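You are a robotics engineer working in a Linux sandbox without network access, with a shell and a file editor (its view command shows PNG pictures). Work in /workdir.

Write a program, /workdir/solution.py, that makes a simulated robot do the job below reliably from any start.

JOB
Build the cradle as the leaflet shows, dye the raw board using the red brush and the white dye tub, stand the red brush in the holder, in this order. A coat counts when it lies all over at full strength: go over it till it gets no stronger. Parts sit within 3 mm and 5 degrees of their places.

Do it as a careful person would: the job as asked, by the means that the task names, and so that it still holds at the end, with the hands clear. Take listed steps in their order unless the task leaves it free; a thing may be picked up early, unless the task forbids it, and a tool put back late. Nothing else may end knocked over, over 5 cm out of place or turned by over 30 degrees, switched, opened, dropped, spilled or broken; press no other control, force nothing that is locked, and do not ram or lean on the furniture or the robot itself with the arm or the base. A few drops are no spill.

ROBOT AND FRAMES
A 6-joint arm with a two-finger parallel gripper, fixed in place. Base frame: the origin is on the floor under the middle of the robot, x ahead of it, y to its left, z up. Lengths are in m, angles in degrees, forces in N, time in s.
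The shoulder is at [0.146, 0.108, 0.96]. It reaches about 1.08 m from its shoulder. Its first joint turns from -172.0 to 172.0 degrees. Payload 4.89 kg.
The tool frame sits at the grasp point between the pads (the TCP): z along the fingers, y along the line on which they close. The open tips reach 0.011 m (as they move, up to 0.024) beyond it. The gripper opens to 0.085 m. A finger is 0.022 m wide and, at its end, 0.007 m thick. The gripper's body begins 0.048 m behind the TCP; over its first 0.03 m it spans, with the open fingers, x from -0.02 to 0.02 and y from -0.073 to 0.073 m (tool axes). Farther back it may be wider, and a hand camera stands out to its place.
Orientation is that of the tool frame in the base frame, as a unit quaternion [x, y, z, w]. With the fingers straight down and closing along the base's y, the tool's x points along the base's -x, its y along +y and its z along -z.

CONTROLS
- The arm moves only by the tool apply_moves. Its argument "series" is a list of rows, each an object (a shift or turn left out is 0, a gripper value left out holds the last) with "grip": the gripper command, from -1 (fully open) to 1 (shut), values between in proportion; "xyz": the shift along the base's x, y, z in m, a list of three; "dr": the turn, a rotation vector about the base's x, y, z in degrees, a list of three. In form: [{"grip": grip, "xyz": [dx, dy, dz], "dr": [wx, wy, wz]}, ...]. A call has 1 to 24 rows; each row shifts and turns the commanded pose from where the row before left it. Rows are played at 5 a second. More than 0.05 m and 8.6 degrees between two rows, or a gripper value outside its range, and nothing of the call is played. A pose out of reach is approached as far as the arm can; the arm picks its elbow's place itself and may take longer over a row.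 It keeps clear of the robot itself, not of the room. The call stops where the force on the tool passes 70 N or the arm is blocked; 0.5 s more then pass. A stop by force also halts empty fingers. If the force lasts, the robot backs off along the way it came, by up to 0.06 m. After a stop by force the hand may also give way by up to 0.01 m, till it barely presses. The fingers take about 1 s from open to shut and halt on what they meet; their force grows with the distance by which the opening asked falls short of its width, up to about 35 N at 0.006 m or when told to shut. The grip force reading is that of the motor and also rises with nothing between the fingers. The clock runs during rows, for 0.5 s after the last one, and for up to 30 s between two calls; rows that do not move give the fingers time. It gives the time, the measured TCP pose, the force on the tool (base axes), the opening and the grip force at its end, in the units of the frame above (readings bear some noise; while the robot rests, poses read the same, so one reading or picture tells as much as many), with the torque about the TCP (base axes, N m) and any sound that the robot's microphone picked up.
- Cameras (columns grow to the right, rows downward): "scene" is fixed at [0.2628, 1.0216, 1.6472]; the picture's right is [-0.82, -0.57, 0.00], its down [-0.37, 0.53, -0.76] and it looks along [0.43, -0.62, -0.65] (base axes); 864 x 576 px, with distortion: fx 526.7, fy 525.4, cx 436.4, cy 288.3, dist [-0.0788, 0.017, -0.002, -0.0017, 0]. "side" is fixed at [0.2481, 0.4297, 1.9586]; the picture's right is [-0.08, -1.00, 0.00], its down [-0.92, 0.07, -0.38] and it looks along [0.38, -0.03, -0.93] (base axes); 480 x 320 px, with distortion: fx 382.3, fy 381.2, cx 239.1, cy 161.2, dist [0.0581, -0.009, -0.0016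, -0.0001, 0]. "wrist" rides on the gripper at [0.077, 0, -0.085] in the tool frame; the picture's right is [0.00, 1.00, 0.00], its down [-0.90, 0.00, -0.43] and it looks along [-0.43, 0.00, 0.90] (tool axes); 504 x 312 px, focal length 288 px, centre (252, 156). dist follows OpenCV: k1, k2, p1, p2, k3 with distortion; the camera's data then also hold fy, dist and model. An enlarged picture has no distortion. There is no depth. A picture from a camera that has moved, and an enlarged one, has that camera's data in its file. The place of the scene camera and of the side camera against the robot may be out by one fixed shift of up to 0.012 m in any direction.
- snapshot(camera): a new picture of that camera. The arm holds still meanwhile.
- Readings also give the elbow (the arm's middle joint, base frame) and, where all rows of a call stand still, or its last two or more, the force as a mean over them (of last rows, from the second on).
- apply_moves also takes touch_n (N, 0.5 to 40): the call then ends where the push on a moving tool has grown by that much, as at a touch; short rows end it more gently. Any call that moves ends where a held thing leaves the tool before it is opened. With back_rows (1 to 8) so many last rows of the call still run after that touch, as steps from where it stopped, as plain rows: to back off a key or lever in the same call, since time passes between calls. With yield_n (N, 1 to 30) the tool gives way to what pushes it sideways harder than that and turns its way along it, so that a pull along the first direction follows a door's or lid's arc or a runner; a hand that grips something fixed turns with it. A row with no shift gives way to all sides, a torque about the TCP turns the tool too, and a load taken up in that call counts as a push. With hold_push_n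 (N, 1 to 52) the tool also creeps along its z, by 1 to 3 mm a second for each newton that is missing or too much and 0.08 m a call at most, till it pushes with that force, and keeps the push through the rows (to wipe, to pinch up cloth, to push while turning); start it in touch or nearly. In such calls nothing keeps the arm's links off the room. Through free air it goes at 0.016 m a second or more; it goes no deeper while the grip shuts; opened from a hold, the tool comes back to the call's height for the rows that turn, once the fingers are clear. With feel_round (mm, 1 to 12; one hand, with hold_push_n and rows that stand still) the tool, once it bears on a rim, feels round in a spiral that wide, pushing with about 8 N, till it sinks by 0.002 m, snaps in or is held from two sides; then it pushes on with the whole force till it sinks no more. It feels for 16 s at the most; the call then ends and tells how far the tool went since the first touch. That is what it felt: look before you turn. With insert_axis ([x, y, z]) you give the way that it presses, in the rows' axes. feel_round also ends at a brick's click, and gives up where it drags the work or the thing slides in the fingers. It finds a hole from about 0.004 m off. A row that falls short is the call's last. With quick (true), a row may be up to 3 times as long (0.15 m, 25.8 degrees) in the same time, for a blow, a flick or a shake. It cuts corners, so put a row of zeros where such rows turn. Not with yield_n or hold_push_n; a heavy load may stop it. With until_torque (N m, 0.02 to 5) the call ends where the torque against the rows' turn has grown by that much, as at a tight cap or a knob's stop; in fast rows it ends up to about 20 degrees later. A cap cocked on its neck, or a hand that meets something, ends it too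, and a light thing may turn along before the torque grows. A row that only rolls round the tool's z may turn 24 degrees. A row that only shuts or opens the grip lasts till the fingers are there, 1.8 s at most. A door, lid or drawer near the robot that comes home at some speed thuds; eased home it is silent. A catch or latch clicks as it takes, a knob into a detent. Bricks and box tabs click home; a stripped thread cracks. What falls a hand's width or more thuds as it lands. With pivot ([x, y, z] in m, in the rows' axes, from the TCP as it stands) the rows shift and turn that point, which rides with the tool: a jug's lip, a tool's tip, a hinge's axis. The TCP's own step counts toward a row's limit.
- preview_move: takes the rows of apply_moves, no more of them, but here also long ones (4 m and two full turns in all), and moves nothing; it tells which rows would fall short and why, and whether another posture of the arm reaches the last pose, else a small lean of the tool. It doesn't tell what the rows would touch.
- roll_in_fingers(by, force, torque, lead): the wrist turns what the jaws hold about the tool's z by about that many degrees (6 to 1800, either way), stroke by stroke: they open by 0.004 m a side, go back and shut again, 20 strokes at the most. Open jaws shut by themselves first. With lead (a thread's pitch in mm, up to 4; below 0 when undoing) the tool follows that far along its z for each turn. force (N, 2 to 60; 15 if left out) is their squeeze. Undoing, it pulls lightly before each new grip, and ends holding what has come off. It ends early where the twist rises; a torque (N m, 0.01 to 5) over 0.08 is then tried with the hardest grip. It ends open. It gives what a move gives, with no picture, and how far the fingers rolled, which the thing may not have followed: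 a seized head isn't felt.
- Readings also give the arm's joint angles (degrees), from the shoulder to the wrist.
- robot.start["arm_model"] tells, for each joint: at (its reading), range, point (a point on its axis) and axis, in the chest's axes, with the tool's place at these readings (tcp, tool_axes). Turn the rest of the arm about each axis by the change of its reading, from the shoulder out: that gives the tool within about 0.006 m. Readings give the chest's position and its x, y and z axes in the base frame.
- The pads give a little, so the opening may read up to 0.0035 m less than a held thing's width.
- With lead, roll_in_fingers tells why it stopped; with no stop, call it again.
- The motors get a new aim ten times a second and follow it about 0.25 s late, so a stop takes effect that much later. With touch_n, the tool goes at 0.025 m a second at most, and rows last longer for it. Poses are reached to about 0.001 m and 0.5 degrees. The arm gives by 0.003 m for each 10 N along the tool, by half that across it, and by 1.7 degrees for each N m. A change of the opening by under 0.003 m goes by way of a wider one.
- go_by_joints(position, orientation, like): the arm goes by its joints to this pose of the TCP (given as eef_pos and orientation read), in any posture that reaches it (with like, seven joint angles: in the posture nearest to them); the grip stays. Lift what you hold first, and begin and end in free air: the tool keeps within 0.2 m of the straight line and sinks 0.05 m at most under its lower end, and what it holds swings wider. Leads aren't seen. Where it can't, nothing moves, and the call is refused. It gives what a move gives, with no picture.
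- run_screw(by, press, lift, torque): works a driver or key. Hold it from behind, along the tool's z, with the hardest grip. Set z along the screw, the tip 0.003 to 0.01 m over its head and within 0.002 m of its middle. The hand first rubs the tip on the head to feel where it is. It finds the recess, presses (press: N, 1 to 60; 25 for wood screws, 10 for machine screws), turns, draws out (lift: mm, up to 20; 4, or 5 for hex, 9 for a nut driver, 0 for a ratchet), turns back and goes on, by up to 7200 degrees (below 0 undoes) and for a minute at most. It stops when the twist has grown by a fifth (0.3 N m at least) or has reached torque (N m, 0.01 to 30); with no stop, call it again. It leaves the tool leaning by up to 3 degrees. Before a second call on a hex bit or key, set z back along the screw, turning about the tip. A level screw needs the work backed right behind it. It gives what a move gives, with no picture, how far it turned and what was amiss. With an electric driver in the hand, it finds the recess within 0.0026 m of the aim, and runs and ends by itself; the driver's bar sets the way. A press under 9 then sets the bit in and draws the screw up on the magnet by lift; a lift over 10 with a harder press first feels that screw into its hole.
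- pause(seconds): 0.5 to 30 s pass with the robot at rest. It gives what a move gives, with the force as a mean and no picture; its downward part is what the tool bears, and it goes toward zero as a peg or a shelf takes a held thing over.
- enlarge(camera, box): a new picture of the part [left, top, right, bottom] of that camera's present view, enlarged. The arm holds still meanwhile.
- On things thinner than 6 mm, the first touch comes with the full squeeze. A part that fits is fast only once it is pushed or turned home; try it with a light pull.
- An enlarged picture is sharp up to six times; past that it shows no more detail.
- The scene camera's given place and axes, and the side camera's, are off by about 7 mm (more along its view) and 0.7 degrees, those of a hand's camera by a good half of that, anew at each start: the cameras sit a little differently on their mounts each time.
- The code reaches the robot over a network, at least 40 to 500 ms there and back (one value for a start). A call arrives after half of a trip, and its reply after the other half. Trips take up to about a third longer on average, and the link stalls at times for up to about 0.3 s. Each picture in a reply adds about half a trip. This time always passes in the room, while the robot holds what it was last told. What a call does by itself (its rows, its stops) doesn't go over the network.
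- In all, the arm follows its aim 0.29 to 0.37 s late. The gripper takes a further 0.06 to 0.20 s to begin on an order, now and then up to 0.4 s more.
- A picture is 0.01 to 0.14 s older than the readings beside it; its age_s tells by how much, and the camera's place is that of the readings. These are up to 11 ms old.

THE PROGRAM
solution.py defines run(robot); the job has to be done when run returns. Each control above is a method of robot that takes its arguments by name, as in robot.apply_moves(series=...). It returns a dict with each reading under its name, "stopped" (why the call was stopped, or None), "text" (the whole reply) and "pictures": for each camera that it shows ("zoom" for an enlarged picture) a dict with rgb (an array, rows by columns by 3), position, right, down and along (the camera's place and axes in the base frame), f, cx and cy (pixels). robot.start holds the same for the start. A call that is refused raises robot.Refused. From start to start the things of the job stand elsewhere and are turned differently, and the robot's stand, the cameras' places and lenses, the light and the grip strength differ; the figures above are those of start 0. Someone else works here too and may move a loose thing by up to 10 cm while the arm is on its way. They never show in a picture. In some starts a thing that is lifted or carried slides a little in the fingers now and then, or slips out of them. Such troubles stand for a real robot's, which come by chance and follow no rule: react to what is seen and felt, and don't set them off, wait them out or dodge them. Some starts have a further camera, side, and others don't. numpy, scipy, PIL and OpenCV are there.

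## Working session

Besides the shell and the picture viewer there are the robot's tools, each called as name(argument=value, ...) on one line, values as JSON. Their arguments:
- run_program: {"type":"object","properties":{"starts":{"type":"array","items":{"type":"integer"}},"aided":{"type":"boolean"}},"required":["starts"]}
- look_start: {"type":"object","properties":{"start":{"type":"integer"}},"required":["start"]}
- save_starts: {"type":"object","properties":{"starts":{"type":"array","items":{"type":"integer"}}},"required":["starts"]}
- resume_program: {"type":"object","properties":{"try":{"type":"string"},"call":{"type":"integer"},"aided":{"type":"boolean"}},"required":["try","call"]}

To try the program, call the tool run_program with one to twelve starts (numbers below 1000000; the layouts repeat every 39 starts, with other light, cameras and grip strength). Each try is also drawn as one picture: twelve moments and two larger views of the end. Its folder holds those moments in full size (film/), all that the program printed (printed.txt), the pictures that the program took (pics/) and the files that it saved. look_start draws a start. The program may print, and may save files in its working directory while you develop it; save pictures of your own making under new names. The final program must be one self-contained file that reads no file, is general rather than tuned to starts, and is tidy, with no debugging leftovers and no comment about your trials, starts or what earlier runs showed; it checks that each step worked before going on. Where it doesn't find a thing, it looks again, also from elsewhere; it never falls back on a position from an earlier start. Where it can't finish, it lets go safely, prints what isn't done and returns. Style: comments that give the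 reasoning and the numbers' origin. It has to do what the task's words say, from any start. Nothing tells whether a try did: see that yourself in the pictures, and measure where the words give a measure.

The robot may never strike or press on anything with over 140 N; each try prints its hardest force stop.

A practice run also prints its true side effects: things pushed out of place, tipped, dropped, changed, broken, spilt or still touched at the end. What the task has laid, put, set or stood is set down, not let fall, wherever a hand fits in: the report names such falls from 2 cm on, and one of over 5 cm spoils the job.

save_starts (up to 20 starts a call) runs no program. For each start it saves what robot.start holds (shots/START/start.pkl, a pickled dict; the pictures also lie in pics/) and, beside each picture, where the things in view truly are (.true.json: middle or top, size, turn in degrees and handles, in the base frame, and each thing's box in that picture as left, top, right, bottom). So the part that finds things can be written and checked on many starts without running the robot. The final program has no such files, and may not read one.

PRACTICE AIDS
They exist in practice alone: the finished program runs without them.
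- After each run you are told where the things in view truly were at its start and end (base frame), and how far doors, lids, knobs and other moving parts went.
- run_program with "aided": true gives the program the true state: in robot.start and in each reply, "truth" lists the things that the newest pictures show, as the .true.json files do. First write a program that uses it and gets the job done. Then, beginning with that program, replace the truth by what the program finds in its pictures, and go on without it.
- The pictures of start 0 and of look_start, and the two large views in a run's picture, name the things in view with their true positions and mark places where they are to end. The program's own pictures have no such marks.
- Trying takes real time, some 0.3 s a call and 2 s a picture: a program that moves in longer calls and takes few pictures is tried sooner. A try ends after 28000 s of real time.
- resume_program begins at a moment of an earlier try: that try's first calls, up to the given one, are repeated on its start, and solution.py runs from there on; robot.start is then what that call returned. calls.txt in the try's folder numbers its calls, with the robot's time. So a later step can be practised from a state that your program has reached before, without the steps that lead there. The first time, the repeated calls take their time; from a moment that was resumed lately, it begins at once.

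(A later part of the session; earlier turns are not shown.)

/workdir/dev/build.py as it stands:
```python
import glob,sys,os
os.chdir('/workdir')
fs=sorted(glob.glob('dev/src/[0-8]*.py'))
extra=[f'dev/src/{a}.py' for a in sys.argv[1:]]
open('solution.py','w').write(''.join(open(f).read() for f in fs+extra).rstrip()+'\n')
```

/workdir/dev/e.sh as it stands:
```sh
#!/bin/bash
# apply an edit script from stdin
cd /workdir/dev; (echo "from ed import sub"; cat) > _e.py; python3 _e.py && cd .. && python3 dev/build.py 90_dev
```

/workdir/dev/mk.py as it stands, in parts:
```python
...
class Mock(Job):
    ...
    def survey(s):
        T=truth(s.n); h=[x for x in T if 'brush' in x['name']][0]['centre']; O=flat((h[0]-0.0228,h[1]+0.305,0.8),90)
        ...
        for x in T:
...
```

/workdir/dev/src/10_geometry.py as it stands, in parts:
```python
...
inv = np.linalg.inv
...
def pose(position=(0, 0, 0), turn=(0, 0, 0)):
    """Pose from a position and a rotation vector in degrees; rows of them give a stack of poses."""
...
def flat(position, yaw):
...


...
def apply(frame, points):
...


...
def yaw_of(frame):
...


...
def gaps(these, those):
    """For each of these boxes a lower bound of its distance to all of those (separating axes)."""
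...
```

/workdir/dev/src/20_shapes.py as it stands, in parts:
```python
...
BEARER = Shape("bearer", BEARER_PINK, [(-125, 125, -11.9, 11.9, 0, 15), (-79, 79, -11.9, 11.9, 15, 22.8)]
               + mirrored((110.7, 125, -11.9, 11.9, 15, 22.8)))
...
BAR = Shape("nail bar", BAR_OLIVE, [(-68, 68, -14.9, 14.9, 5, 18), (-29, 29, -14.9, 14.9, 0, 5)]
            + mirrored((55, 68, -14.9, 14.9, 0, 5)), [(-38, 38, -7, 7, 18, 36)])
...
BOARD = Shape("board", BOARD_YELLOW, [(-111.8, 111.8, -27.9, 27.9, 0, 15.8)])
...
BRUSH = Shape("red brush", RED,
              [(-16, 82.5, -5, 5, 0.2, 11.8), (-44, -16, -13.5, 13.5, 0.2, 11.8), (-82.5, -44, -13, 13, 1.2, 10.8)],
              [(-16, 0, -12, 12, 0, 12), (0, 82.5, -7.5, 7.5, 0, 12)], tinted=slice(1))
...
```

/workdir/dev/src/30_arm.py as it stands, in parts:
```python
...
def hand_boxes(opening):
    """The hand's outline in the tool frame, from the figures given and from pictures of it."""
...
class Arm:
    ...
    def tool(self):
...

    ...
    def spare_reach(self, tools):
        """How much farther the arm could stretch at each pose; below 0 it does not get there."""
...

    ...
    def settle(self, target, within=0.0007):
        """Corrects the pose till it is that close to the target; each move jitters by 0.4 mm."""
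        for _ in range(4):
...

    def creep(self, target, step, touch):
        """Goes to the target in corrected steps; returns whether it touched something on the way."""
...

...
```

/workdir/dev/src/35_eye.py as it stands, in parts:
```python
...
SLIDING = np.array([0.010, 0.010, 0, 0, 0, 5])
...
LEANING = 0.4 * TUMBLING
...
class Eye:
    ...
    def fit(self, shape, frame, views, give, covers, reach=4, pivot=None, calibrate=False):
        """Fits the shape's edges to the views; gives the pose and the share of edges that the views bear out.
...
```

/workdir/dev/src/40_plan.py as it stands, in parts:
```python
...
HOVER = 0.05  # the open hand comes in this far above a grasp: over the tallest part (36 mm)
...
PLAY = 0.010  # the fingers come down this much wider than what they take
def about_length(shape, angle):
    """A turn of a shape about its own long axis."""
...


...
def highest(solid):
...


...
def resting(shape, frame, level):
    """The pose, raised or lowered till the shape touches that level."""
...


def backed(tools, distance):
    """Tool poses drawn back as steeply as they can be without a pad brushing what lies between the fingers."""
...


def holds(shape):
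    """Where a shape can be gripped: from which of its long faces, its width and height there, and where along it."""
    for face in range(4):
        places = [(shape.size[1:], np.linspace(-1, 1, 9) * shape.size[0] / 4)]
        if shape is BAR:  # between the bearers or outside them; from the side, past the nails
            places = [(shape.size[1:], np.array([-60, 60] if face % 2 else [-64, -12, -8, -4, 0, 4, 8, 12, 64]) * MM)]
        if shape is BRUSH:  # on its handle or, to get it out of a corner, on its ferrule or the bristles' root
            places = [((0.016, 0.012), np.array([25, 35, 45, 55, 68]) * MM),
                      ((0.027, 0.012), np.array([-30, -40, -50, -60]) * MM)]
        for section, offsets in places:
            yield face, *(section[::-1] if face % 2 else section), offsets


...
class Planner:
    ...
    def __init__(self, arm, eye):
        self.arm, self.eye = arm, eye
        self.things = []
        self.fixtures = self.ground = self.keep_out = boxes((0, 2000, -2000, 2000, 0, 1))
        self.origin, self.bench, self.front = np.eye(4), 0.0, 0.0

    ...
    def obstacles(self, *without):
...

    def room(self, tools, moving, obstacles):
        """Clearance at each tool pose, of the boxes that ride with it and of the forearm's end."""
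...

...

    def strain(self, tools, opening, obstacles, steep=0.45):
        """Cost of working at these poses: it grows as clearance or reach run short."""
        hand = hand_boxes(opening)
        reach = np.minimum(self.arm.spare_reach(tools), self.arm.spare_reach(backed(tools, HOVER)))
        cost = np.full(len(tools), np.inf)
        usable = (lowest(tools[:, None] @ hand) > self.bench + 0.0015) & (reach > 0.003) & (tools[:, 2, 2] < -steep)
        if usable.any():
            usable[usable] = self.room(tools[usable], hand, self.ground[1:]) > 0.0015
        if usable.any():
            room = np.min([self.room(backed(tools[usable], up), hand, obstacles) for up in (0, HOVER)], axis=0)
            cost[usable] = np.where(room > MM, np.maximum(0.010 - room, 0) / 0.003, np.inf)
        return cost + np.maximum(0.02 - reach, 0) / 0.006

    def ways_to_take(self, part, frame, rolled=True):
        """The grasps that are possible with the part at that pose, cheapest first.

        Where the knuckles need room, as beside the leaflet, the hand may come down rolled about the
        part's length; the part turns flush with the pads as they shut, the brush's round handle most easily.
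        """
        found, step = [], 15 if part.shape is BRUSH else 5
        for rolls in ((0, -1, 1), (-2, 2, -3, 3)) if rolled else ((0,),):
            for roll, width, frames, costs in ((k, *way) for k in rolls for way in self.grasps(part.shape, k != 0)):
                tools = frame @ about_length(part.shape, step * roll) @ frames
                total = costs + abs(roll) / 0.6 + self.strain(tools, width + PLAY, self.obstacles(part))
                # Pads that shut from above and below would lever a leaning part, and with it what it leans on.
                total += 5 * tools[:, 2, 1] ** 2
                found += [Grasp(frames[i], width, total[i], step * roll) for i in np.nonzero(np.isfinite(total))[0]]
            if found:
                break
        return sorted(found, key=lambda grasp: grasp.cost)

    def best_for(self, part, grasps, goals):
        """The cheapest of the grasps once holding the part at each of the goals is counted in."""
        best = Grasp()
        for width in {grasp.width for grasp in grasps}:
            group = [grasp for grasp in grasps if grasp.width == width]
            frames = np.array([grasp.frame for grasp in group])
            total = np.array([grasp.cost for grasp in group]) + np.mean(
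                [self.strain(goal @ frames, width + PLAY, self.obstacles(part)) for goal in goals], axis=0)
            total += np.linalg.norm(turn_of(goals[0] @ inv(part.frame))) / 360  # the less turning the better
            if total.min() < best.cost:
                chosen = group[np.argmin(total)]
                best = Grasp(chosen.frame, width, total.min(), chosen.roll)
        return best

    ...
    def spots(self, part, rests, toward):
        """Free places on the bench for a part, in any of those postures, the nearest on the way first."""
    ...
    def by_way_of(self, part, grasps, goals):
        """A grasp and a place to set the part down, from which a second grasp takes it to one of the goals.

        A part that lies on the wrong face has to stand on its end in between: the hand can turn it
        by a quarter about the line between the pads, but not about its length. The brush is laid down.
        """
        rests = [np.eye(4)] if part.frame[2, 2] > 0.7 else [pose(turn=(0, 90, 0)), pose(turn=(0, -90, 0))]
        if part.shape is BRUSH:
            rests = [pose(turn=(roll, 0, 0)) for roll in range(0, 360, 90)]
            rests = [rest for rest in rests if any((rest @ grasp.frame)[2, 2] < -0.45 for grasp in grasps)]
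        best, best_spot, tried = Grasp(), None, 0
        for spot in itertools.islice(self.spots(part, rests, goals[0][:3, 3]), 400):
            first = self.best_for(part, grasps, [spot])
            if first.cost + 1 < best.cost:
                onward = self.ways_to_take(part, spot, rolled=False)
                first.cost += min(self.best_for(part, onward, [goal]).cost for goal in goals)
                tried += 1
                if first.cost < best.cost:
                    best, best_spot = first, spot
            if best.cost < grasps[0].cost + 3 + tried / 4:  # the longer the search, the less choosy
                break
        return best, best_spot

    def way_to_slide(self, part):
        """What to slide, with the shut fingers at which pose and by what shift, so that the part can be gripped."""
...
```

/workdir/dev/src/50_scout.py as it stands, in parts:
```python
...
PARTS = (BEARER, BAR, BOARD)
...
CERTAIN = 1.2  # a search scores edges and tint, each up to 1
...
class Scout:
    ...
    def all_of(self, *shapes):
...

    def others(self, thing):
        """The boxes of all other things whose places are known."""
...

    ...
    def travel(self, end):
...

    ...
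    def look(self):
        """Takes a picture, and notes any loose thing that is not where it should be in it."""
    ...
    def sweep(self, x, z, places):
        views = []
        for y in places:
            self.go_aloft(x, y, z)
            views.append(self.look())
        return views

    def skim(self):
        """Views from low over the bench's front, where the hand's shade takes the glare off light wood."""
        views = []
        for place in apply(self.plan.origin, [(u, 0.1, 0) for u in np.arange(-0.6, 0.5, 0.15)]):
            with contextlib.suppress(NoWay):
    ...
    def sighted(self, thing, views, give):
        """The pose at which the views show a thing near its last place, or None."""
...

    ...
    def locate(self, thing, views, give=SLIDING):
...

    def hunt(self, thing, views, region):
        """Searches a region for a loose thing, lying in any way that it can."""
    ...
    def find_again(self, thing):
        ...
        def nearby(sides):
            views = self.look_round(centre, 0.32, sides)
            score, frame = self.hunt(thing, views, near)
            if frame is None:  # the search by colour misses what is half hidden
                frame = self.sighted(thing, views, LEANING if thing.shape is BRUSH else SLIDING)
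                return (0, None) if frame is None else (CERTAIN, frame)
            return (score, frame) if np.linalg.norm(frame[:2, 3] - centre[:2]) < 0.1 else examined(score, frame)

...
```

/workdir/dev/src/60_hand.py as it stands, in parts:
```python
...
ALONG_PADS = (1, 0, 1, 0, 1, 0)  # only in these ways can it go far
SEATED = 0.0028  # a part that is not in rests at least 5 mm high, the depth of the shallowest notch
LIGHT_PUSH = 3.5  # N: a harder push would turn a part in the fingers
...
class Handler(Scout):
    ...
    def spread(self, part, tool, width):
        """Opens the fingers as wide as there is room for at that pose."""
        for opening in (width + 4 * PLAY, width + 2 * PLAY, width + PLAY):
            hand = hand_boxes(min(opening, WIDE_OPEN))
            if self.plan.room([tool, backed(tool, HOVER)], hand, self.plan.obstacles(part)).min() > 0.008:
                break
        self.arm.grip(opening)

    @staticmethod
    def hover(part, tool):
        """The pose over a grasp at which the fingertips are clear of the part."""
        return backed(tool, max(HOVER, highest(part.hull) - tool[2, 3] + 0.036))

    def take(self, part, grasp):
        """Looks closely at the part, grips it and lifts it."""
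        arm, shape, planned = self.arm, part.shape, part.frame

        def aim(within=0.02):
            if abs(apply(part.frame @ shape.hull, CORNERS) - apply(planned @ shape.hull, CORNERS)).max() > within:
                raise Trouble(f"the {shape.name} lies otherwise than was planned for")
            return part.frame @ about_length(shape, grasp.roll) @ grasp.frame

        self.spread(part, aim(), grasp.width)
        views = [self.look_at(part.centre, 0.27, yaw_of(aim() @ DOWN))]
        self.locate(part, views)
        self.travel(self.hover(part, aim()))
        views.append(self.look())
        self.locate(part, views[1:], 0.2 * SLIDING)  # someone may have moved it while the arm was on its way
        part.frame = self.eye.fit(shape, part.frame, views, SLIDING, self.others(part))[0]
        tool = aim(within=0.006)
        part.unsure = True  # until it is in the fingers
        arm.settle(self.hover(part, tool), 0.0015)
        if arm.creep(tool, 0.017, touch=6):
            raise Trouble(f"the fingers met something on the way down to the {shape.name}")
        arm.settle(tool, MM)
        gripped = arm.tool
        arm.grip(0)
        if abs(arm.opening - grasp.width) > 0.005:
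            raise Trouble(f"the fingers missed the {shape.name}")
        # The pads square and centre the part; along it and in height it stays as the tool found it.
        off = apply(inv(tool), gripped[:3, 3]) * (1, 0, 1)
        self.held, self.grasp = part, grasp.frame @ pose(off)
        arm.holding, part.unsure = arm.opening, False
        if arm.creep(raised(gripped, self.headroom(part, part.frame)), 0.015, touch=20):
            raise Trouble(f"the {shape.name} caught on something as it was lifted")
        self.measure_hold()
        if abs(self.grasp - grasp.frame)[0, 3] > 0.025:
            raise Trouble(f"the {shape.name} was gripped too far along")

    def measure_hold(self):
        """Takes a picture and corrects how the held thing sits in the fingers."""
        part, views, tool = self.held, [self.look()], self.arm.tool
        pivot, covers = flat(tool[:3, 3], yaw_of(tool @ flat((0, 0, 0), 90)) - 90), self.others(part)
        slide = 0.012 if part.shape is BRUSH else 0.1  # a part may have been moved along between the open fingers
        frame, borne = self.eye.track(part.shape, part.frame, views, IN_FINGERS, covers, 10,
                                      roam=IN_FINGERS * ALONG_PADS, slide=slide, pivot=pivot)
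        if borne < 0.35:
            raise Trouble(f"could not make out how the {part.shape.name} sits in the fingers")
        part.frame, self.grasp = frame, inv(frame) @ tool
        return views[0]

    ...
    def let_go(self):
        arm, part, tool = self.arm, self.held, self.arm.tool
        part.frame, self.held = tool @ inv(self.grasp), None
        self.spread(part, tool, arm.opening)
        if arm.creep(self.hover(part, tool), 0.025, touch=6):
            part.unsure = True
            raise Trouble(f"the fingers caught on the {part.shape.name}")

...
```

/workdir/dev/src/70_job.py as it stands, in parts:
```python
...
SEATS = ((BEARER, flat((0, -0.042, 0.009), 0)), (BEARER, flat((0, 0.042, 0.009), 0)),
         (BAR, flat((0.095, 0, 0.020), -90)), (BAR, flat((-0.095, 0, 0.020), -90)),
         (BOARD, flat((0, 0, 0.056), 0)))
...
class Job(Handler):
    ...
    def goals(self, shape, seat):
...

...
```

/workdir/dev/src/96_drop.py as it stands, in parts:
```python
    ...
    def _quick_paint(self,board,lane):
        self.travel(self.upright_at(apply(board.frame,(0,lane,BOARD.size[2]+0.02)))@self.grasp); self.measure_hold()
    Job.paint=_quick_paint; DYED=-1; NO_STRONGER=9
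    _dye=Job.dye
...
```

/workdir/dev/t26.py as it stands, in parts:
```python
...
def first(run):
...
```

View /workdir/dev/s.png

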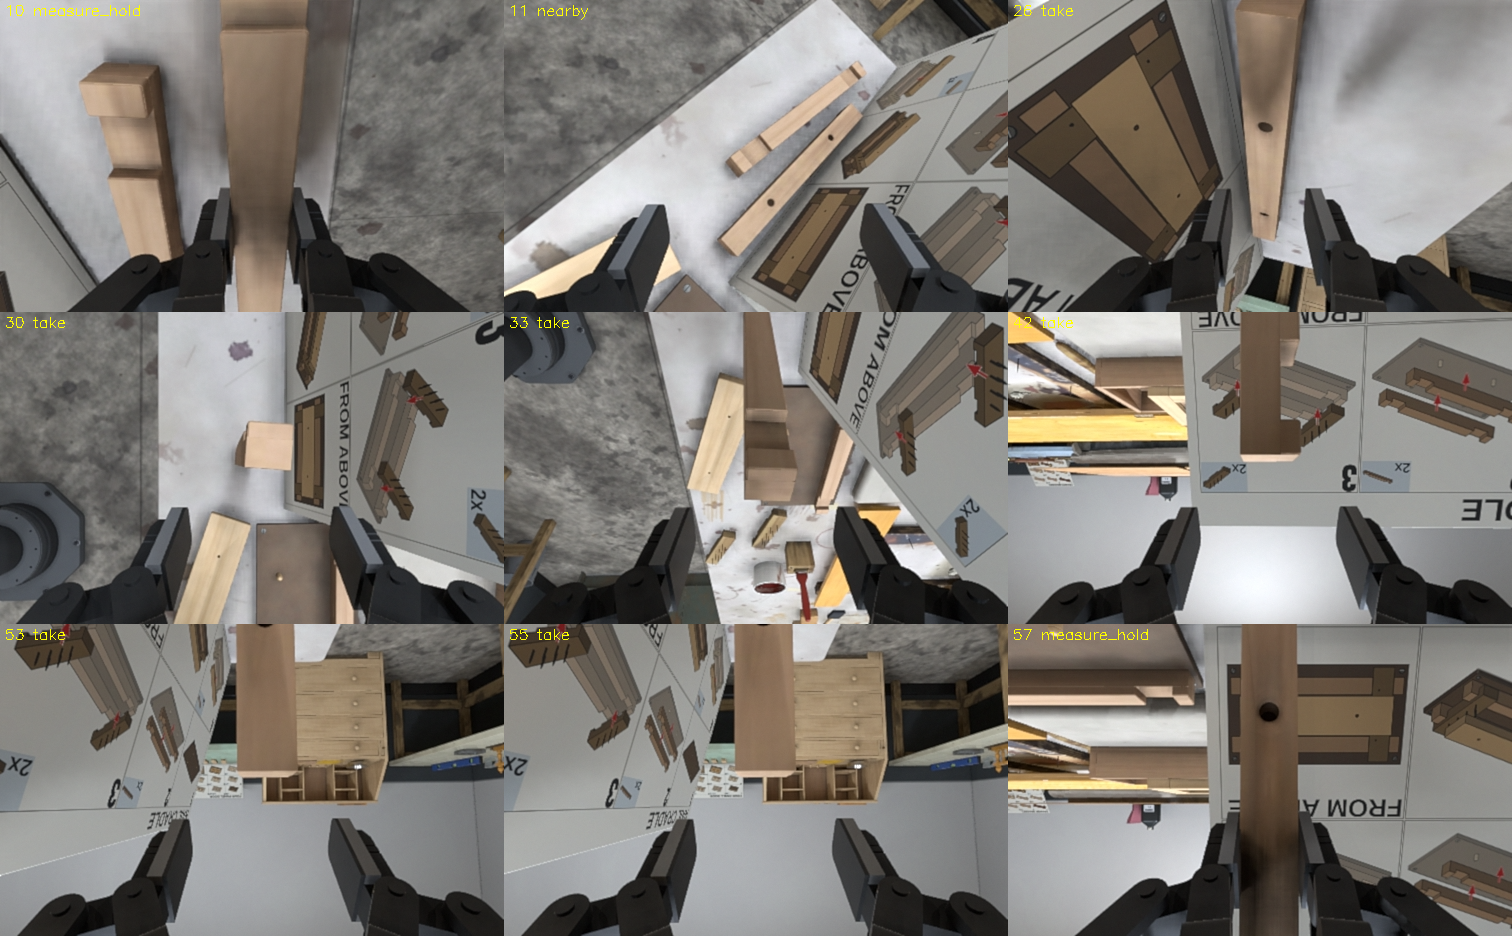

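```bash
cd /workdir && grep -n "strain(\|hover(\|HOVER" dev/src/[0-9]*.py | grep -v 90_aided | cut -c1-170; dev/e.sh <<'EOF'
sub('40','''def holds(shape):''','''def hovering(tools, top=0):
    """The poses over grasps at which the fingertips are clear of a part that reaches up to `top`."""
    return backed(tools, np.maximum(HOVER, top - tools[..., 2, 3:] + 0.036))


def holds(shape):''')
sub('40','''        self.things = []
        self.fixtures''','''        self.things = []
        self.failed = []  # tool poses at which a grasp did not come off
        self.fixtures''')
sub('40','''    def strain(self, tools, opening, obstacles, steep=0.45):
        """Cost of working at these poses: it grows as clearance or reach run short."""
        hand = hand_boxes(opening)
        reach = np.minimum(self.arm.spare_reach(tools), self.arm.spare_reach(backed(tools, HOVER)))
''','''    def strain(self, tools, opening, obstacles, top=0, steep=0.45):
        """Cost of working at these poses, and of hovering over them: it grows as clearance or reach run short."""
        hand, above = hand_boxes(opening), hovering(tools, top)
        reach = np.minimum(self.arm.spare_reach(tools), self.arm.spare_reach(above))
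''')
sub('40','''[self.room(backed(tools[usable], up), hand, obstacles) for up in (0, HOVER)]''','''[self.room(poses[usable], hand, obstacles) for poses in (tools, above)]''')
sub('40','''        found, step = [], 15 if part.shape is BRUSH else 5
''','''        found, step, top = [], 15 if part.shape is BRUSH else 5, highest(frame @ part.shape.hull)
''')
sub('40','''self.strain(tools, width + PLAY, self.obstacles(part))
''','''self.strain(tools, width + PLAY, self.obstacles(part), top)
''')
sub('40','''                total += 5 * tools[:, 2, 1] ** 2
''','''                total += 5 * tools[:, 2, 1] ** 2
                total += 2 * sum((abs(tools - tool) < (0.2, 0.2, 0.2, 0.012)).all((1, 2)) for tool in self.failed)
''')
sub('40','''            total = np.array([grasp.cost for grasp in group]) + np.mean(
                [self.strain(goal @ frames, width + PLAY, self.obstacles(part)) for goal in goals], axis=0)
''','''            strains = [self.strain(goal @ frames, width + PLAY, self.obstacles(part), highest(goal @ part.shape.hull))
                       for goal in goals]
            total = np.array([grasp.cost for grasp in group]) + np.mean(strains, axis=0)
''')
sub('60','''    @staticmethod
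    def hover(part, tool):
        """The pose over a grasp at which the fingertips are clear of the part."""
        return backed(tool, max(HOVER, highest(part.hull) - tool[2, 3] + 0.036))

''','')
sub('60','[tool, backed(tool, HOVER)]','[tool, hovering(tool)]')
sub('60','self.travel(self.hover(part, aim()))','self.travel(hovering(aim(), highest(part.hull)))')
sub('60','arm.settle(self.hover(part, tool), 0.0015)','arm.settle(hovering(tool, highest(part.hull)), 0.0015)')
sub('60','arm.creep(self.hover(part, tool), 0.025','arm.creep(hovering(tool, highest(part.hull)), 0.025')
sub('60','''        self.spread(part, aim(), grasp.width)
''','''        self.plan.failed.append(aim())  # until it has worked
        self.spread(part, aim(), grasp.width)
''')
sub('60','''        views.append(self.look())
        self.locate(part, views[1:], 0.2 * SLIDING)  # someone may have moved it while the arm was on its way
        part.frame = self.eye.fit(shape, part.frame, views, SLIDING, self.others(part))[0]
''','''        views.append(self.look())
        earlier = part.frame
        self.locate(part, views[1:], 0.2 * SLIDING)
        aim(within=0.012)  # someone may have moved it while the arm was on its way
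        fits = [self.eye.fit(shape, start, views, SLIDING, self.others(part)) for start in (part.frame, earlier)]
        part.frame = fits[1][0] if fits[1][1] > fits[0][1] + 0.1 else fits[0][0]
''')
sub('60','''        # The pads square and centre the part;''','''        self.plan.failed.pop()
        # The pads square and centre the part;''')
sub('60','''        self.measure_hold()
        if abs(self.grasp - grasp.frame)[0, 3] > 0.025:''','''        # A part that lay flat may have been moved along between the open fingers.
        self.measure_hold(slide=0.1 if shape in PARTS and abs(planned[2, 0]) < 0.5 else SLIDE)
        if abs(self.grasp - grasp.frame)[0, 3] > 0.025:''')
sub('60','''    def measure_hold(self):''','''    def measure_hold(self, slide=SLIDE):''')
sub('60','''        slide = 0.012 if part.shape is BRUSH else 0.1  # a part may have been moved along between the open fingers
''','')
sub('60','''SEATED = 0.0028''','''SLIDE = 0.012  # half a pad's width
SEATED = 0.0028''')
sub('50','''            score, frame = self.hunt(thing, views, near)
            if frame is None:  # the search by colour misses what is half hidden
                frame = self.sighted(thing, views, LEANING if thing.shape is BRUSH else SLIDING)
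                return (0, None) if frame is None else (CERTAIN, frame)
''','''            stayed = self.sighted(thing, views, LEANING if thing.shape is BRUSH else SLIDING)
            if stayed is not None and thing.shape in PARTS and abs(stayed[2, 0]) > 0.99:
                return np.inf, stayed  # it still stands on its end, as it was set down
            score, frame = self.hunt(thing, views, near)
            if frame is None:  # the search by colour misses what is half hidden
                return (0, None) if stayed is None else (CERTAIN, stayed)
''')
EOF
awk 'length>120' dev/src/[0-8]*; cat dev/src/96_drop.py; cat dev/t23.py dev/t13.py | head -70
```

```text
dev/src/40_plan.py:2:HOVER = 0.05  # the open hand comes in this far above a grasp: over the tallest part (36 mm)
dev/src/40_plan.py:210:    def strain(self, tools, opening, obstacles, steep=0.45):
dev/src/40_plan.py:213:        reach = np.minimum(self.arm.spare_reach(tools), self.arm.spare_reach(backed(tools, HOVER)))
dev/src/40_plan.py:219:            room = np.min([self.room(backed(tools[usable], up), hand, obstacles) for up in (0, HOVER)], axis=0)
dev/src/40_plan.py:233:                total = costs + abs(roll) / 0.6 + self.strain(tools, width + PLAY, self.obstacles(part))
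dev/src/40_plan.py:248:                [self.strain(goal @ frames, width + PLAY, self.obstacles(part)) for goal in goals], axis=0)
dev/src/40_plan.py:314:                costs = np.concatenate(costs) + sum(self.strain(at, 0, obstacles) for at in (tools, shift @ tools))
dev/src/60_hand.py:27:            if self.plan.room([tool, backed(tool, HOVER)], hand, self.plan.obstacles(part)).min() > 0.008:
dev/src/60_hand.py:32:    def hover(part, tool):
dev/src/60_hand.py:34:        return backed(tool, max(HOVER, highest(part.hull) - tool[2, 3] + 0.036))
dev/src/60_hand.py:48:        self.travel(self.hover(part, aim()))
dev/src/60_hand.py:54:        arm.settle(self.hover(part, tool), 0.0015)
dev/src/60_hand.py:139:            if np.isfinite(self.plan.strain(tool[None], self.arm.opening, self.plan.obstacles(part))[0]):
dev/src/60_hand.py:161:        if arm.creep(self.hover(part, tool), 0.025, touch=6):
dev/src/60_hand.py:184:            if self.plan.strain(tool[None], self.arm.opening + PLAY, self.plan.obstacles(part), steep=0.2)[0] < 3:
dev/src/97_jam.py:8:    costs=np.concatenate(costs)+self.plan.strain(tools,0,ob)+self.plan.strain(shift@tools,0,ob)
dev/src/98_shallow.py:22:                        c+=self.plan.strain((f@about_length(BRUSH,roll)@F)[None],w+PLAY,self.plan.obstacles(brush))[0]; opts.append(Grasp(F,w,c,r
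dev/src/98_slide.py:23:            costs=np.concatenate(costs)+sum(self.plan.strain(at,0,obstacles) for at in(tools,shift@tools))+abs(np.degrees(np.arcsin(abs(np.concaten
# test: things are let go of in mid-carry, to practise recovery
LIMIT[0]=1500
MODE=__MODE__
_D=dict(n=0,rng=None,last=-99)
_follow=Arm.follow; _travel=Scout.travel
def _drop_travel(self,end):
    if _D['rng'] is None: _D['rng']=np.random.default_rng(int(self.arm.robot.start['pictures']['wrist']['rgb'].sum())+__SEED__)
    rng=_D['rng']; h=self.held
    if h and _D['n']<MODE['most'] and rng.random()<MODE['brush' if h.shape is BRUSH else 'part'] and self.arm.reading['clock']<MODE.get('until',1100):
        load=(inv(self.grasp)@h.shape.middle)[:3,3]; path=self.plan.route(end,self.moving(),self.plan.obstacles(h),load); arm=self.arm
        if np.linalg.norm(end[:3,3]-arm.tool[:3,3])>0.06:
            _D['n']+=1; k=int(rng.integers(1,len(path))); 
            if k>6: arm.follow(path[:k-5]); path=path[k-5:k]
            else: path=path[:k]
            st=[arm.tool]+arm.line(arm.tool,path[0],0.048)+list(path[1:])
            rows=[{"xyz":(b[:3,3]-a[:3,3]).tolist(),"dr":turn_of(b@inv(a)).tolist()} for a,b in zip(st,st[1:])]
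            rows[-1]['grip']=float(np.clip(1-2*(arm.opening+0.012)/WIDE_OPEN,-1,1)); arm.last=arm.tool
            arm.reading=arm.robot.apply_moves(series=rows+[{},{}]); F=arm.tool@inv(self.grasp)
            print('DROP',h.shape.name,(apply(inv(self.plan.origin),(F@h.shape.middle)[:3,3])*1000).round(),'t',arm.reading['clock'])
            arm.reading=arm.robot.apply_moves(series=[{'grip':1.0}]); arm.reading=arm.robot.pause(seconds=1)
            if arm.opening<arm.holding-0.006:
                arm.holding=0; raise Lost('it slipped out of the fingers')
            print('   caught again',arm.opening)
    return _travel(self,end)
Scout.travel=_drop_travel
if MODE.get('nodye'): Job.dye=lambda s:setattr(s,'coated',True)
if MODE.get('quick'):
    def _quick_paint(self,board,lane):
        self.travel(self.upright_at(apply(board.frame,(0,lane,BOARD.size[2]+0.02)))@self.grasp); self.measure_hold()
    Job.paint=_quick_paint; DYED=-1; NO_STRONGER=9
    _dye=Job.dye
    def _more(self):
        _dye(self); self.coated=_D['n']>=MODE['most'] or len(self.shades)>3
    Job.dye=_more
# coverage: brush toppled round the tub / holder / plate; how deep is the best grasp, and does a slide help?
import sys; sys.path[:0]=['.','dev']
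from mk import *
import collections
seed,count=int(sys.argv[1]),int(sys.argv[2]); rng=np.random.default_rng(seed); res=[]; bad=[]
def setup(n):
    j=Mock(n); j.sweep=lambda *a:None; j.look_at=lambda *a:None; j.survey()
    for p,(sh,seat) in zip([p for sh in (BEARER,BAR,BOARD) for p in j.all_of(sh)],SEATS): p.frame=j.plan.origin@seat
    return j
def judge(j,f):
    t=j.all_of(BRUSH)[0]; holder=j.all_of(HOLDER)[0]; goals=[holder.frame@u@IN_HOLDER for u in(np.eye(4),HALF_TURN)]
    t.frame=f; W=j.plan.ways_to_take(t,f); g=min((j.plan.best_for(t,W,[G]) for G in goals),key=lambda g:g.cost); r='direct'
    if g.cost>7 and W:
        g2,s=j.plan.by_way_of(t,W,goals)
        if g2.cost+1<g.cost: g,r=g2,'staged'
    if g.frame is None:
        try: j.plan.way_to_slide(t); return 'slide',g
        except NoWay: return 'NONE' if not W else 'NOSPOT',g
    low=lowest(f@g.frame@hand_boxes(g.width))-j.plan.bench
    return (r if low<0.0045 else 'SHALLOW'),g
if __name__=='__main__':
  for k in range(count):
    n=int(rng.integers(25)); j=setup(n); O=j.plan.origin; tub,holder=j.all_of(TUB)[0],j.all_of(HOLDER)[0]; t=j.all_of(BRUSH)[0]
    obst=np.concatenate([j.plan.obstacles(t)[1:],j.plan.ground[1:]])
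    for _ in range(5000):
        p=tub.place if k%2 else tub.place+(O[:3,3]-tub.place)*rng.random()*1.2
        f=flat(np.append(p[:2]+rng.normal(size=2)*0.05,0.8),rng.uniform(0,360))@pose((0.04,0,0))
        if gaps(f@t.shape.hull,obst).min()>0 and apply(inv(O),f[:3,3])[1]<0.17: break
    t0=time.time(); r,g=judge(j,f); res.append(r)
    if r.isupper() or r=='slide': bad.append((n,f)); print(n,r,(apply(inv(O),f[:3,3])*1000).round(),round(yaw_of(inv(O)@f)),'tub',(apply(inv(O),tub.place)[:2]*1000).round(),f'c{g.cost:.1f} w{g.width} roll {g.roll} {time.time()-t0:.0f}s',flush=True)
  print(collections.Counter(res)); pickle.dump(bad,open(f'dev/bad23_{seed}.pkl','wb'))
# coverage: random resting places of a fallen brush / part
import sys; sys.path[:0]=['.','dev']
from mk import *
kind,seed,count=sys.argv[1],int(sys.argv[2]),int(sys.argv[3]); rng=np.random.default_rng(seed); res=[]; bad=[]
def setup(n):
    j=Mock(n); j.sweep=lambda *a:None; j.look_at=lambda *a:None; j.survey(); return j
for k in range(count):
    n=int(rng.integers(25)); j=setup(n); O=j.plan.origin; tub,holder=j.all_of(TUB)[0],j.all_of(HOLDER)[0]
    parts=[p for sh in (BEARER,BAR,BOARD) for p in j.all_of(sh)]
    done=5 if kind=='brush' else int(rng.integers(5))
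    if kind!='brush':
        if rng.random()<.5: parts[:2]=parts[1::-1]
        if rng.random()<.5: parts[2:4]=parts[3:1:-1]
    for p,(sh,seat) in zip(parts[:done],SEATS): p.frame=O@seat
    t=j.all_of(BRUSH)[0] if kind=='brush' else parts[done]; home=t.frame; mode=''
    goals=[holder.frame@u@IN_HOLDER for u in(np.eye(4),HALF_TURN)] if kind=='brush' else j.goals(*SEATS[done])
    for _ in range(5000):
        if kind=='brush':
            P=[holder.place,tub.place,O[:3,3]]; a,b=rng.choice(3,2,replace=False); s=rng.random(); p=P[a]*s+P[b]*(1-s); yaw=rng.uniform(0,360)
            if k%5==0: mode='tub'; f=flat(tub.place,yaw)@pose((-0.034,0,0.035),(0,-20,0))@pose(np.negative(TIP)); break
            f=flat(np.append(p[:2]+rng.normal(size=2)*0.025,0.8),yaw)@pose((0.07,0,0))
        else:
            s=rng.random()**2; f=flat(np.append((home[:2,3]*(1-s)+goals[0][:2,3]*s)+rng.normal(size=2)*0.012,0.8),yaw_of(home)+rng.normal()*8)
        obst=np.concatenate([j.plan.obstacles(t)[2:],j.plan.ground[1:]])
        if gaps(f@t.shape.hull,obst).min()>0 and apply(inv(O),f[:3,3])[1]<0.19: break
    t.frame=f; t0=time.time(); W=j.plan.ways_to_take(t,f); g=min((j.plan.best_for(t,W,[G]) for G in goals),key=lambda g:g.cost); r='direct'
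    if g.cost>7 and W:
        g2,s=j.plan.by_way_of(t,W,goals)
        if g2.cost+1<g.cost: g,r=g2,'staged'
    if g.frame is None: r='NOGRASP' if not W else 'NOSPOT'; bad.append((n,done,t.shape.name,f,[(x.shape.name,x.frame) for x in j.things],O,j.things.index(t)))
    res.append(r)
    if r.isupper() or time.time()-t0>15: print(n,t.shape.name,mode,r,(apply(inv(O),f[:3,3])*1000).round(),round(yaw_of(inv(O)@f)),f'c{g.cost:.1f} {time.time()-t0:.0f}s',flush=True)
import collections; print(kind,collections.Counter(res)); pickle.dump(bad,open(f'dev/bad_{kind}{seed}.pkl','wb'))
```

```bash
cd /workdir && cat dev/mk.py | head -60; cat > dev/t36.py <<'EOF'
# coverage: a part on its side or back; stand it on end, then on to its seat
import sys; sys.path[:0]=['.','dev']
from mk import *
import collections
seed,count=int(sys.argv[1]),int(sys.argv[2]); rng=np.random.default_rng(seed); res=[]
def setup(n):
    j=Mock(n); j.sweep=lambda *a:None; j.look_at=lambda *a:None; j.survey(); return j
def choose(j,t,goals):
    W=j.plan.ways_to_take(t,t.frame); g=min((j.plan.best_for(t,W,[G]) for G in goals),key=lambda g:g.cost); s=None
    if g.cost>7 and W:
        g2,s2=j.plan.by_way_of(t,W,goals)
        if g2.cost+1<g.cost: g,s=g2,s2
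    return g,s,W
for k in range(count):
    n=int(rng.integers(25)); j=setup(n); O=j.plan.origin
    parts=[p for sh in (BEARER,BAR,BOARD) for p in j.all_of(sh)]; done=int(rng.integers(4))
    if rng.random()<.5: parts[:2]=parts[1::-1]
    if rng.random()<.5: parts[2:4]=parts[3:1:-1]
    for p,(sh,seat) in zip(parts[:done],SEATS): p.frame=O@seat
    t=parts[done]; home=t.frame; goals=j.goals(*SEATS[done]); face=int(rng.integers(1,4))
    for _ in range(5000):
        s=rng.random()**2; f=flat(np.append((home[:2,3]*(1-s)+goals[0][:2,3]*s)+rng.normal(size=2)*0.02,0.8),yaw_of(home)+rng.normal()*8)
        f=resting(t.shape,f@about_length(t.shape,90*face),0.8); obst=np.concatenate([j.plan.obstacles(t)[2:],j.plan.ground[1:]])
        if gaps(f@t.shape.hull,obst).min()>0 and apply(inv(O),f[:3,3])[1]<0.19: break
    t.frame=f; t0=time.time(); story=[]; r='LONG'
    for stage in range(4):
        g,s,W=choose(j,t,goals)
        if g.frame is None:
            try: m,tool,sh=j.plan.way_to_slide(t); m.frame=sh@m.frame; story.append('slide'+str(len(W))); continue
            except NoWay: r='STUCK'; break
        story.append(f'{g.cost:.1f}')
        if s is None: r=f'ok{stage+1}'; break
        t.frame=pose((*rng.normal(size=2)*0.0015,0))@pose(s[:3,3],(0,0,rng.normal()*2))@pose(-s[:3,3])@s
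    res.append(r); print(n,O[:2,3].round(2),t.shape.name,done,face,r,story,f'{time.time()-t0:.0f}s',flush=True)
print(collections.Counter(res))
EOF
python3 dev/build.py; export OMP_NUM_THREADS=1 OPENBLAS_NUM_THREADS=1; (timeout 550 python3 dev/t36.py 1 30 > /tmp/a.txt 2>&1 &  timeout 550 python3 dev/t36.py 2 30 > /tmp/b.txt 2>&1; wait); cat /tmp/a.txt /tmp/b.txt
```

```text
# kinematic mock: the planner and the job's logic on true layouts, with perfect seeing
import sys,pickle,json,glob,time,traceback; sys.path[:0]=['.','dev']
import solution as S
from solution import *
class Rob:
    class Refused(Exception): pass
    def __init__(s,n):
        s.start=pickle.load(open(f'shots/{n}/start.pkl','rb')); s.r={k:s.start[k] for k in('eef_pos','orientation','gripper_width','ft_force')}; s.r['stopped']=None; s.r['clock']=0; s.calls=0; s.w=0; s.j=None; s.minroom=1; s.edge=1; s.high=0; s.overtub=0
    def apply_moves(s,series,**k):
        assert 1<=len(series)<=24; p=np.array(s.r['eef_pos']); R=Rotation.from_quat(s.r['orientation']); s.r=dict(s.r); s.calls+=1; j=s.j
        for row in series:
            assert np.linalg.norm(row.get('xyz',0))<=0.05 and np.linalg.norm(row.get('dr',0))<=8.6
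            p=p+row.get('xyz',0); R=Rotation.from_rotvec(row.get('dr',[0,0,0]),degrees=True)*R
            if 'grip' in row: s.r['gripper_width']=max((1-row['grip'])*0.0425,s.w if row['grip']==1 else 0)
            T=pose(p,R.as_rotvec(degrees=True)); assert j.arm.spare_reach(T)[0]>-0.002,'reach'
            if j.held:
                c=(T@inv(j.grasp)@j.held.shape.middle)[:3,3]; s.edge=min(s.edge,j.plan.front-apply(inv(j.plan.origin),c)[1])
                if j.held.shape is not BRUSH:
                    s.h1=max(getattr(s,'h1',0),lowest(T@inv(j.grasp)@j.held.shape.hull)-0.8); s.high=max(s.high,s.h1); s.overtub+=np.linalg.norm(row.get('xyz',0))*(np.linalg.norm(c[:2]-j.all_of(TUB)[0].place[:2])<0.06)
        s.r['eef_pos']=p; s.r['orientation']=R.as_quat(); s.r['clock']+=len(series)*0.2+0.8; return s.r
    def pause(s,seconds): return s.r
def truth(n):
    T={}
    for f in glob.glob(f'shots/{n}/pics/*.true.json'):
        for x in json.load(open(f))['things']:
            if 'centre' in x: T[x['name'],tuple(x['centre'])]=x
    return list(T.values())
def desc(g,F):
    T=F@g.frame; return f"c{g.cost:.1f} r{g.roll} t{np.degrees(np.arccos(-T[2,2])):.0f}"
class Mock(Job):
    def __init__(s,n,leaf=(361,37),say=False):
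        r=Rob(n); super().__init__(r); s.eye.fit=lambda sh,f,*a,**k:(f,1); r.j=s; s.r=r; s.n=n; s.leaf=leaf; s.out=[]; s.say=say
    def survey(s):
        T=truth(s.n); h=[x for x in T if 'brush' in x['name']][0]['centre']; O=flat((h[0]-0.0228,h[1]+0.305,0.8),90)
        s.things+=[Thing(PLATE,O),Thing(LEAFLET,O@flat((s.leaf[0]*MM,s.leaf[1]*MM,0),180)@PROPPED),Thing(HOLDER,flat((h[0],h[1],0.8),0)),Thing(BRUSH,flat((h[0],h[1],0.8),0)@IN_HOLDER)]
        for x in T:
            for k,sh,dy in (('bearer',BEARER,0),('bar',BAR,90),('board',BOARD,0),('tub',TUB,0)):
                if x['name'].endswith(k): s.things.append(Thing(sh,flat((*x['centre'][:2],0.8),x['yaw']+dy)))
        s.plan.lay_out(O); s.plan.front=0.205; s.sweep(*SWEEPS[0])
        for yaw,tilt in ((90,(25,0)),(90,(0,0)),(0,(0,-20)),(-90,(0,0)),(-90,(-25,0))): s.look_at(O[:3,3],0.32,yaw,tilt)
    def look(s):
        if s.held: s.held.frame=s.arm.tool@inv(s.grasp)
    def confirm(s,t,*a): t.unsure=False; return t.frame
    def orient(s,shape,frame,*a): return frame,0
    def measure_hold(s): s.look()
    def find_again(s,t): s.look_round(t.place,0.32); t.unsure=False
    def take(s,p,g):
        s.r.w=g.width; s.out.append(p.shape.name[-5:]+' '+desc(g,p.frame)); super().take(p,g)
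    def press_home(s,goal):
        s.out[-1]+=f' h{getattr(s.r,"h1",0)*1000:.0f}'; s.r.h1=0
        s.arm.straight(goal@s.grasp); return 0
    def paint(s,board,lane):
        tool=lambda x,h:s.upright_at(apply(board.frame,(x,lane,BOARD.size[2]+h)))@s.grasp
        s.travel(tool(0,0.02))
    def measure_coat(s,board):
        class Stop(Exception): pass
        def mh(): raise Stop
        s.measure_hold=mh
        try: super().measure_coat(board)
        except Stop: pass
11 [0.86 0.29] nail bar 2 3 ok2 ['6.5', '3.5'] 2s
23 [0.91 0.29] nail bar 3 2 ok2 ['6.2', '1.8'] 4s
1 [0.76 0.19] bearer 1 3 ok2 ['2.5', '1.2'] 3s
24 [0.86 0.19] bearer 1 3 ok2 ['2.6', '1.2'] 3s
20 [0.81 0.19] bearer 1 3 ok2 ['3.1', '1.2'] 2s
12 [0.91 0.19] nail bar 3 2 ok2 ['2.3', '1.3'] 2s
8 [0.81 0.14] nail bar 3 3 ok2 ['5.9', '1.6'] 2s
0 [0.76 0.29] nail bar 3 1 ok2 ['4.6', '1.3'] 1s
3 [0.76 0.24] bearer 1 1 ok2 ['3.0', '1.2'] 3s
20 [0.81 0.19] bearer 0 2 ok2 ['16.6', '5.8'] 5s
3 [0.76 0.24] nail bar 3 2 ok2 ['3.7', '2.8'] 4s
22 [0.86 0.19] nail bar 3 1 ok2 ['4.6', '1.3'] 1s
24 [0.86 0.19] nail bar 3 2 ok2 ['4.1', '3.0'] 3s
13 [0.86 0.14] nail bar 3 2 ok2 ['3.6', '1.3'] 3s
17 [0.81 0.29] bearer 0 3 ok2 ['2.5', '1.4'] 2s
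7 [0.91 0.19] bearer 0 3 ok2 ['2.9', '1.4'] 2s
10 [0.86 0.14] bearer 0 3 ok2 ['5.2', '1.4'] 2s
4 [0.91 0.19] bearer 0 1 ok2 ['7.3', '1.4'] 2s
11 [0.86 0.29] bearer 1 2 ok2 ['6.7', '3.7'] 4s
2 [0.86 0.24] nail bar 2 2 ok2 ['4.2', '3.3'] 3s
24 [0.86 0.19] nail bar 3 3 ok2 ['5.0', '1.4'] 1s
6 [0.76 0.14] bearer 1 1 ok2 ['3.3', '1.8'] 2s
2 [0.86 0.24] bearer 0 2 ok2 ['15.5', '1.2'] 8s
6 [0.76 0.14] nail bar 3 2 ok2 ['2.2', '1.3'] 2s
16 [0.91 0.09] nail bar 2 3 ok2 ['6.5', '3.5'] 2s
5 [0.86 0.14] nail bar 3 3 ok2 ['4.6', '1.4'] 2s
8 [0.81 0.14] nail bar 3 2 ok2 ['2.4', '1.3'] 2s
18 [0.86 0.09] nail bar 2 3 ok2 ['6.5', '3.5'] 2s
7 [0.91 0.19] bearer 1 3 ok2 ['4.0', '1.2'] 2s
10 [0.86 0.14] nail bar 3 2 ok2 ['9.5', '2.1'] 6s
Counter({'ok2': 30})
20 [0.81 0.19] bearer 1 2 ok2 ['5.9', '1.4'] 4s
2 [0.86 0.24] bearer 1 1 ok2 ['2.5', '1.2'] 2s
14 [0.86 0.29] nail bar 2 3 ok2 ['6.6', '3.5'] 2s
7 [0.91 0.19] nail bar 2 2 ok2 ['4.2', '3.3'] 3s
19 [0.91 0.24] nail bar 2 2 ok2 ['4.4', '3.3'] 3s
0 [0.76 0.29] bearer 0 2 ok2 ['4.1', '1.2'] 3s
15 [0.86 0.19] nail bar 3 2 ok2 ['2.6', '1.3'] 2s
24 [0.86 0.19] nail bar 3 1 ok2 ['4.6', '1.3'] 1s
24 [0.86 0.19] nail bar 2 3 ok2 ['6.7', '3.4'] 2s
4 [0.91 0.19] nail bar 3 2 ok2 ['2.3', '1.3'] 2s
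13 [0.86 0.14] nail bar 3 1 LONG ['slide290', 'slide177', 'slide419', '8.3'] 33s
23 [0.91 0.29] nail bar 3 1 ok2 ['4.6', '1.4'] 2s
4 [0.91 0.19] nail bar 2 2 ok2 ['6.2', '5.2'] 4s
22 [0.86 0.19] nail bar 2 2 ok2 ['6.8', '3.5'] 4s
7 [0.91 0.19] nail bar 2 3 ok2 ['9.5', '3.5'] 3s
24 [0.86 0.19] nail bar 2 1 ok2 ['6.5', '3.4'] 2s
7 [0.91 0.19] bearer 1 3 ok2 ['2.6', '1.3'] 2s
7 [0.91 0.19] nail bar 2 2 ok2 ['4.5', '3.3'] 3s
5 [0.86 0.14] nail bar 2 1 LONG ['slide507', 'slide535', 'slide561', 'slide582'] 68s
5 [0.86 0.14] bearer 0 1 ok2 ['4.5', '1.4'] 3s
6 [0.76 0.14] nail bar 3 2 ok2 ['3.9', '1.4'] 3s
20 [0.81 0.19] nail bar 3 2 ok2 ['3.4', '2.3'] 3s
1 [0.76 0.19] nail bar 2 2 ok2 ['4.3', '3.5'] 3s
23 [0.91 0.29] bearer 1 3 ok2 ['2.5', '1.4'] 2s
4 [0.91 0.19] nail bar 2 3 ok2 ['6.5', '3.5'] 2s
6 [0.76 0.14] bearer 1 1 ok2 ['3.8', '2.3'] 2s
10 [0.86 0.14] nail bar 3 3 LONG ['slide336', 'slide420', 'slide528', 'slide565'] 63s
18 [0.86 0.09] nail bar 2 1 ok3 ['slide206', '11.9', '3.4'] 5s
19 [0.91 0.24] nail bar 2 1 ok2 ['6.6', '3.3'] 2s
22 [0.86 0.19] bearer 0 3 ok2 ['5.7', '1.4'] 2s
Counter({'ok2': 26, 'LONG': 3, 'ok3': 1})
```

```bash
cd /workdir && dev/e.sh <<'EOF'
sub('40','''        rests = [np.eye(4)] if part.frame[2, 2] > 0.7 else [pose(turn=(0, 90, 0)), pose(turn=(0, -90, 0))]
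        if part.shape is BRUSH:
            rests = [pose(turn=(roll, 0, 0)) for roll in range(0, 360, 90)]
            rests = [rest for rest in rests if any((rest @ grasp.frame)[2, 2] < -0.45 for grasp in grasps)]
''','''        on_end, third_grasp = [pose(turn=(0, 90, 0)), pose(turn=(0, -90, 0))], np.inf
        if part.shape is BRUSH:
            rests = [pose(turn=(roll, 0, 0)) for roll in range(0, 360, 90)]
        elif part.frame[2, 2] > 0.7:
            rests = [np.eye(4)]
        elif abs(part.frame[2, 0]) > 0.7:
            rests = [np.eye(4)] + on_end
        else:
            rests, third_grasp = on_end, 8  # once it stands, it can at least be laid down on the right face
        rests = [rest for rest in rests if any((rest @ grasp.frame)[2, 2] < -0.45 for grasp in grasps)]
''')
sub('40','''                first.cost += min(self.best_for(part, onward, [goal]).cost for goal in goals)
''','''                first.cost += min(third_grasp, *(self.best_for(part, onward, [goal]).cost for goal in goals))
''')
EOF
sed -i "s/s.r\['stopped'\]=None;/s.r['stopped']=None; s.r['text']='';/" dev/mk.py
python3 dev/build.py; export OMP_NUM_THREADS=1 OPENBLAS_NUM_THREADS=1; (timeout 550 python3 dev/t36.py 3 70 > /tmp/a.txt 2>&1 &  timeout 550 python3 dev/t36.py 2 70 > /tmp/b.txt 2>&1; wait); cat /tmp/a.txt /tmp/b.txt | grep -v " ok2 \["
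```

```text
7 [0.91 0.19] nail bar 3 1 ok3 ['11.2', '5.4', '3.0'] 7s
5 [0.86 0.14] nail bar 2 1 LONG ['12.8', 'slide1693', 'slide1825', '11.0'] 193s
6 [0.76 0.14] nail bar 3 1 ok4 ['slide251', 'slide171', '6.6', '1.2'] 4s
13 [0.86 0.14] nail bar 2 3 LONG ['slide215', '13.2', '9.4', '4.7'] 15s
10 [0.86 0.14] nail bar 2 1 ok3 ['11.2', '8.9', '5.5'] 13s
2 [0.86 0.24] nail bar 3 1 ok3 ['11.2', '2.2', '1.1'] 11s
3 [0.76 0.24] nail bar 2 3 ok3 ['11.2', '10.8', '6.4'] 19s
13 [0.86 0.14] bearer 1 2 ok3 ['10.4', '1.8', '1.2'] 6s
2 [0.86 0.24] bearer 0 1 ok3 ['slide34', '5.2', '1.4'] 5s
13 [0.86 0.14] nail bar 3 1 ok4 ['13.2', 'slide1826', '6.4', '1.0'] 85s
5 [0.86 0.14] nail bar 2 1 ok3 ['11.3', '7.6', '5.9'] 15s
5 [0.86 0.14] nail bar 3 2 ok3 ['11.4', '8.4', '4.6'] 14s
10 [0.86 0.14] nail bar 3 3 LONG ['11.2', 'slide1776', 'slide1892', '7.5'] 175s
11 [0.86 0.29] nail bar 2 3 ok3 ['11.2', '6.1', '5.5'] 8s
3 [0.76 0.24] bearer 0 2 ok3 ['10.4', '2.2', '1.4'] 9s
3 [0.76 0.24] nail bar 2 1 ok3 ['11.2', '6.6', '3.4'] 21s
0 [0.76 0.29] bearer 1 2 ok3 ['10.6', '1.8', '1.2'] 7s
18 [0.86 0.09] nail bar 2 1 LONG ['slide105', 'slide141', 'slide54', 'slide61'] 3s
Counter({'ok2': 61, 'ok3': 6, 'LONG': 2, 'ok4': 1})
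```

```bash
cd /workdir && dev/e.sh <<'EOF'
sub('40','''        on_end, third_grasp = [pose(turn=(0, 90, 0)), pose(turn=(0, -90, 0))], np.inf
        if part.shape is BRUSH:
            rests = [pose(turn=(roll, 0, 0)) for roll in range(0, 360, 90)]
        elif part.frame[2, 2] > 0.7:
            rests = [np.eye(4)]
        elif abs(part.frame[2, 0]) > 0.7:
            rests = [np.eye(4)] + on_end
        else:
            rests, third_grasp = on_end, 8  # once it stands, it can at least be laid down on the right face
''','''        rests, toward, aims = [np.eye(4)], goals[0][:3, 3], [(goal, 0) for goal in goals]
        if part.shape is BRUSH:
            rests = [pose(turn=(roll, 0, 0)) for roll in range(0, 360, 90)]
        elif part.frame[2, 2] < 0.7:  # if need be, it may take a third grasp, after it was laid on its right face
            aims += [(spot, 10) for spot in itertools.islice(self.spots(part, rests, toward), 0, 60, 5)]
            rests = rests + [pose(turn=(0, 90, 0)), pose(turn=(0, -90, 0))]
''')
sub('40','''self.spots(part, rests, goals[0][:3, 3]), 400)''','''self.spots(part, rests, toward), 400)''')
sub('40','''                first.cost += min(third_grasp, *(self.best_for(part, onward, [goal]).cost for goal in goals))
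''','''                first.cost += min(extra + self.best_for(part, onward, [aim]).cost
                                  for aim, extra in aims if first.cost + extra < best.cost)
''')
EOF
python3 dev/build.py; export OMP_NUM_THREADS=1 OPENBLAS_NUM_THREADS=1; (timeout 570 python3 dev/t36.py 3 70 > /tmp/a.txt 2>&1 &  timeout 570 python3 dev/t36.py 2 70 > /tmp/b.txt 2>&1; wait); cat /tmp/a.txt /tmp/b.txt | grep -v " ok2 \["; wc -l /tmp/a.txt /tmp/b.txt
```

```text
7 [0.91 0.19] nail bar 3 1 ok3 ['14.4', '5.4', '3.0'] 21s
5 [0.86 0.14] nail bar 2 1 ok4 ['16.0', '11.7', '7.6', '5.8'] 75s
15 [0.86 0.19] nail bar 2 3 ok3 ['16.9', '6.8', '5.0'] 29s
14 [0.86 0.29] bearer 0 2 ok3 ['slide0', '12.8', '5.0'] 9s
11 [0.86 0.29] nail bar 3 3 ok3 ['14.4', '6.1', '2.7'] 20s
4 [0.91 0.19] bearer 1 1 ok3 ['slide94', '6.2', '1.2'] 6s
15 [0.86 0.19] nail bar 2 3 ok3 ['14.5', '6.9', '5.6'] 24s
6 [0.76 0.14] nail bar 2 2 ok3 ['12.5', '5.6', '4.0'] 22s
Counter({'ok2': 62, 'ok3': 7, 'ok4': 1})
13 [0.86 0.14] nail bar 3 1 ok3 ['16.5', '2.2', '1.0'] 24s
5 [0.86 0.14] nail bar 2 1 ok4 ['14.5', '11.7', '7.6', '6.2'] 66s
10 [0.86 0.14] nail bar 3 3 ok3 ['14.5', '6.1', '2.6'] 23s
11 [0.86 0.29] nail bar 2 3 ok3 ['14.4', '6.1', '5.5'] 20s
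13 [0.86 0.14] nail bar 2 1 ok4 ['16.4', '9.4', '4.6', '3.0'] 32s
4 [0.91 0.19] nail bar 3 1 ok3 ['slide202', '6.5', '1.4'] 4s
20 [0.81 0.19] nail bar 2 3 LONG ['slide189', 'slide201', 'slide176', 'slide188'] 5s
Counter({'ok2': 63, 'ok3': 4, 'ok4': 2, 'LONG': 1})
  71 /tmp/a.txt
  71 /tmp/b.txt
 142 total
```

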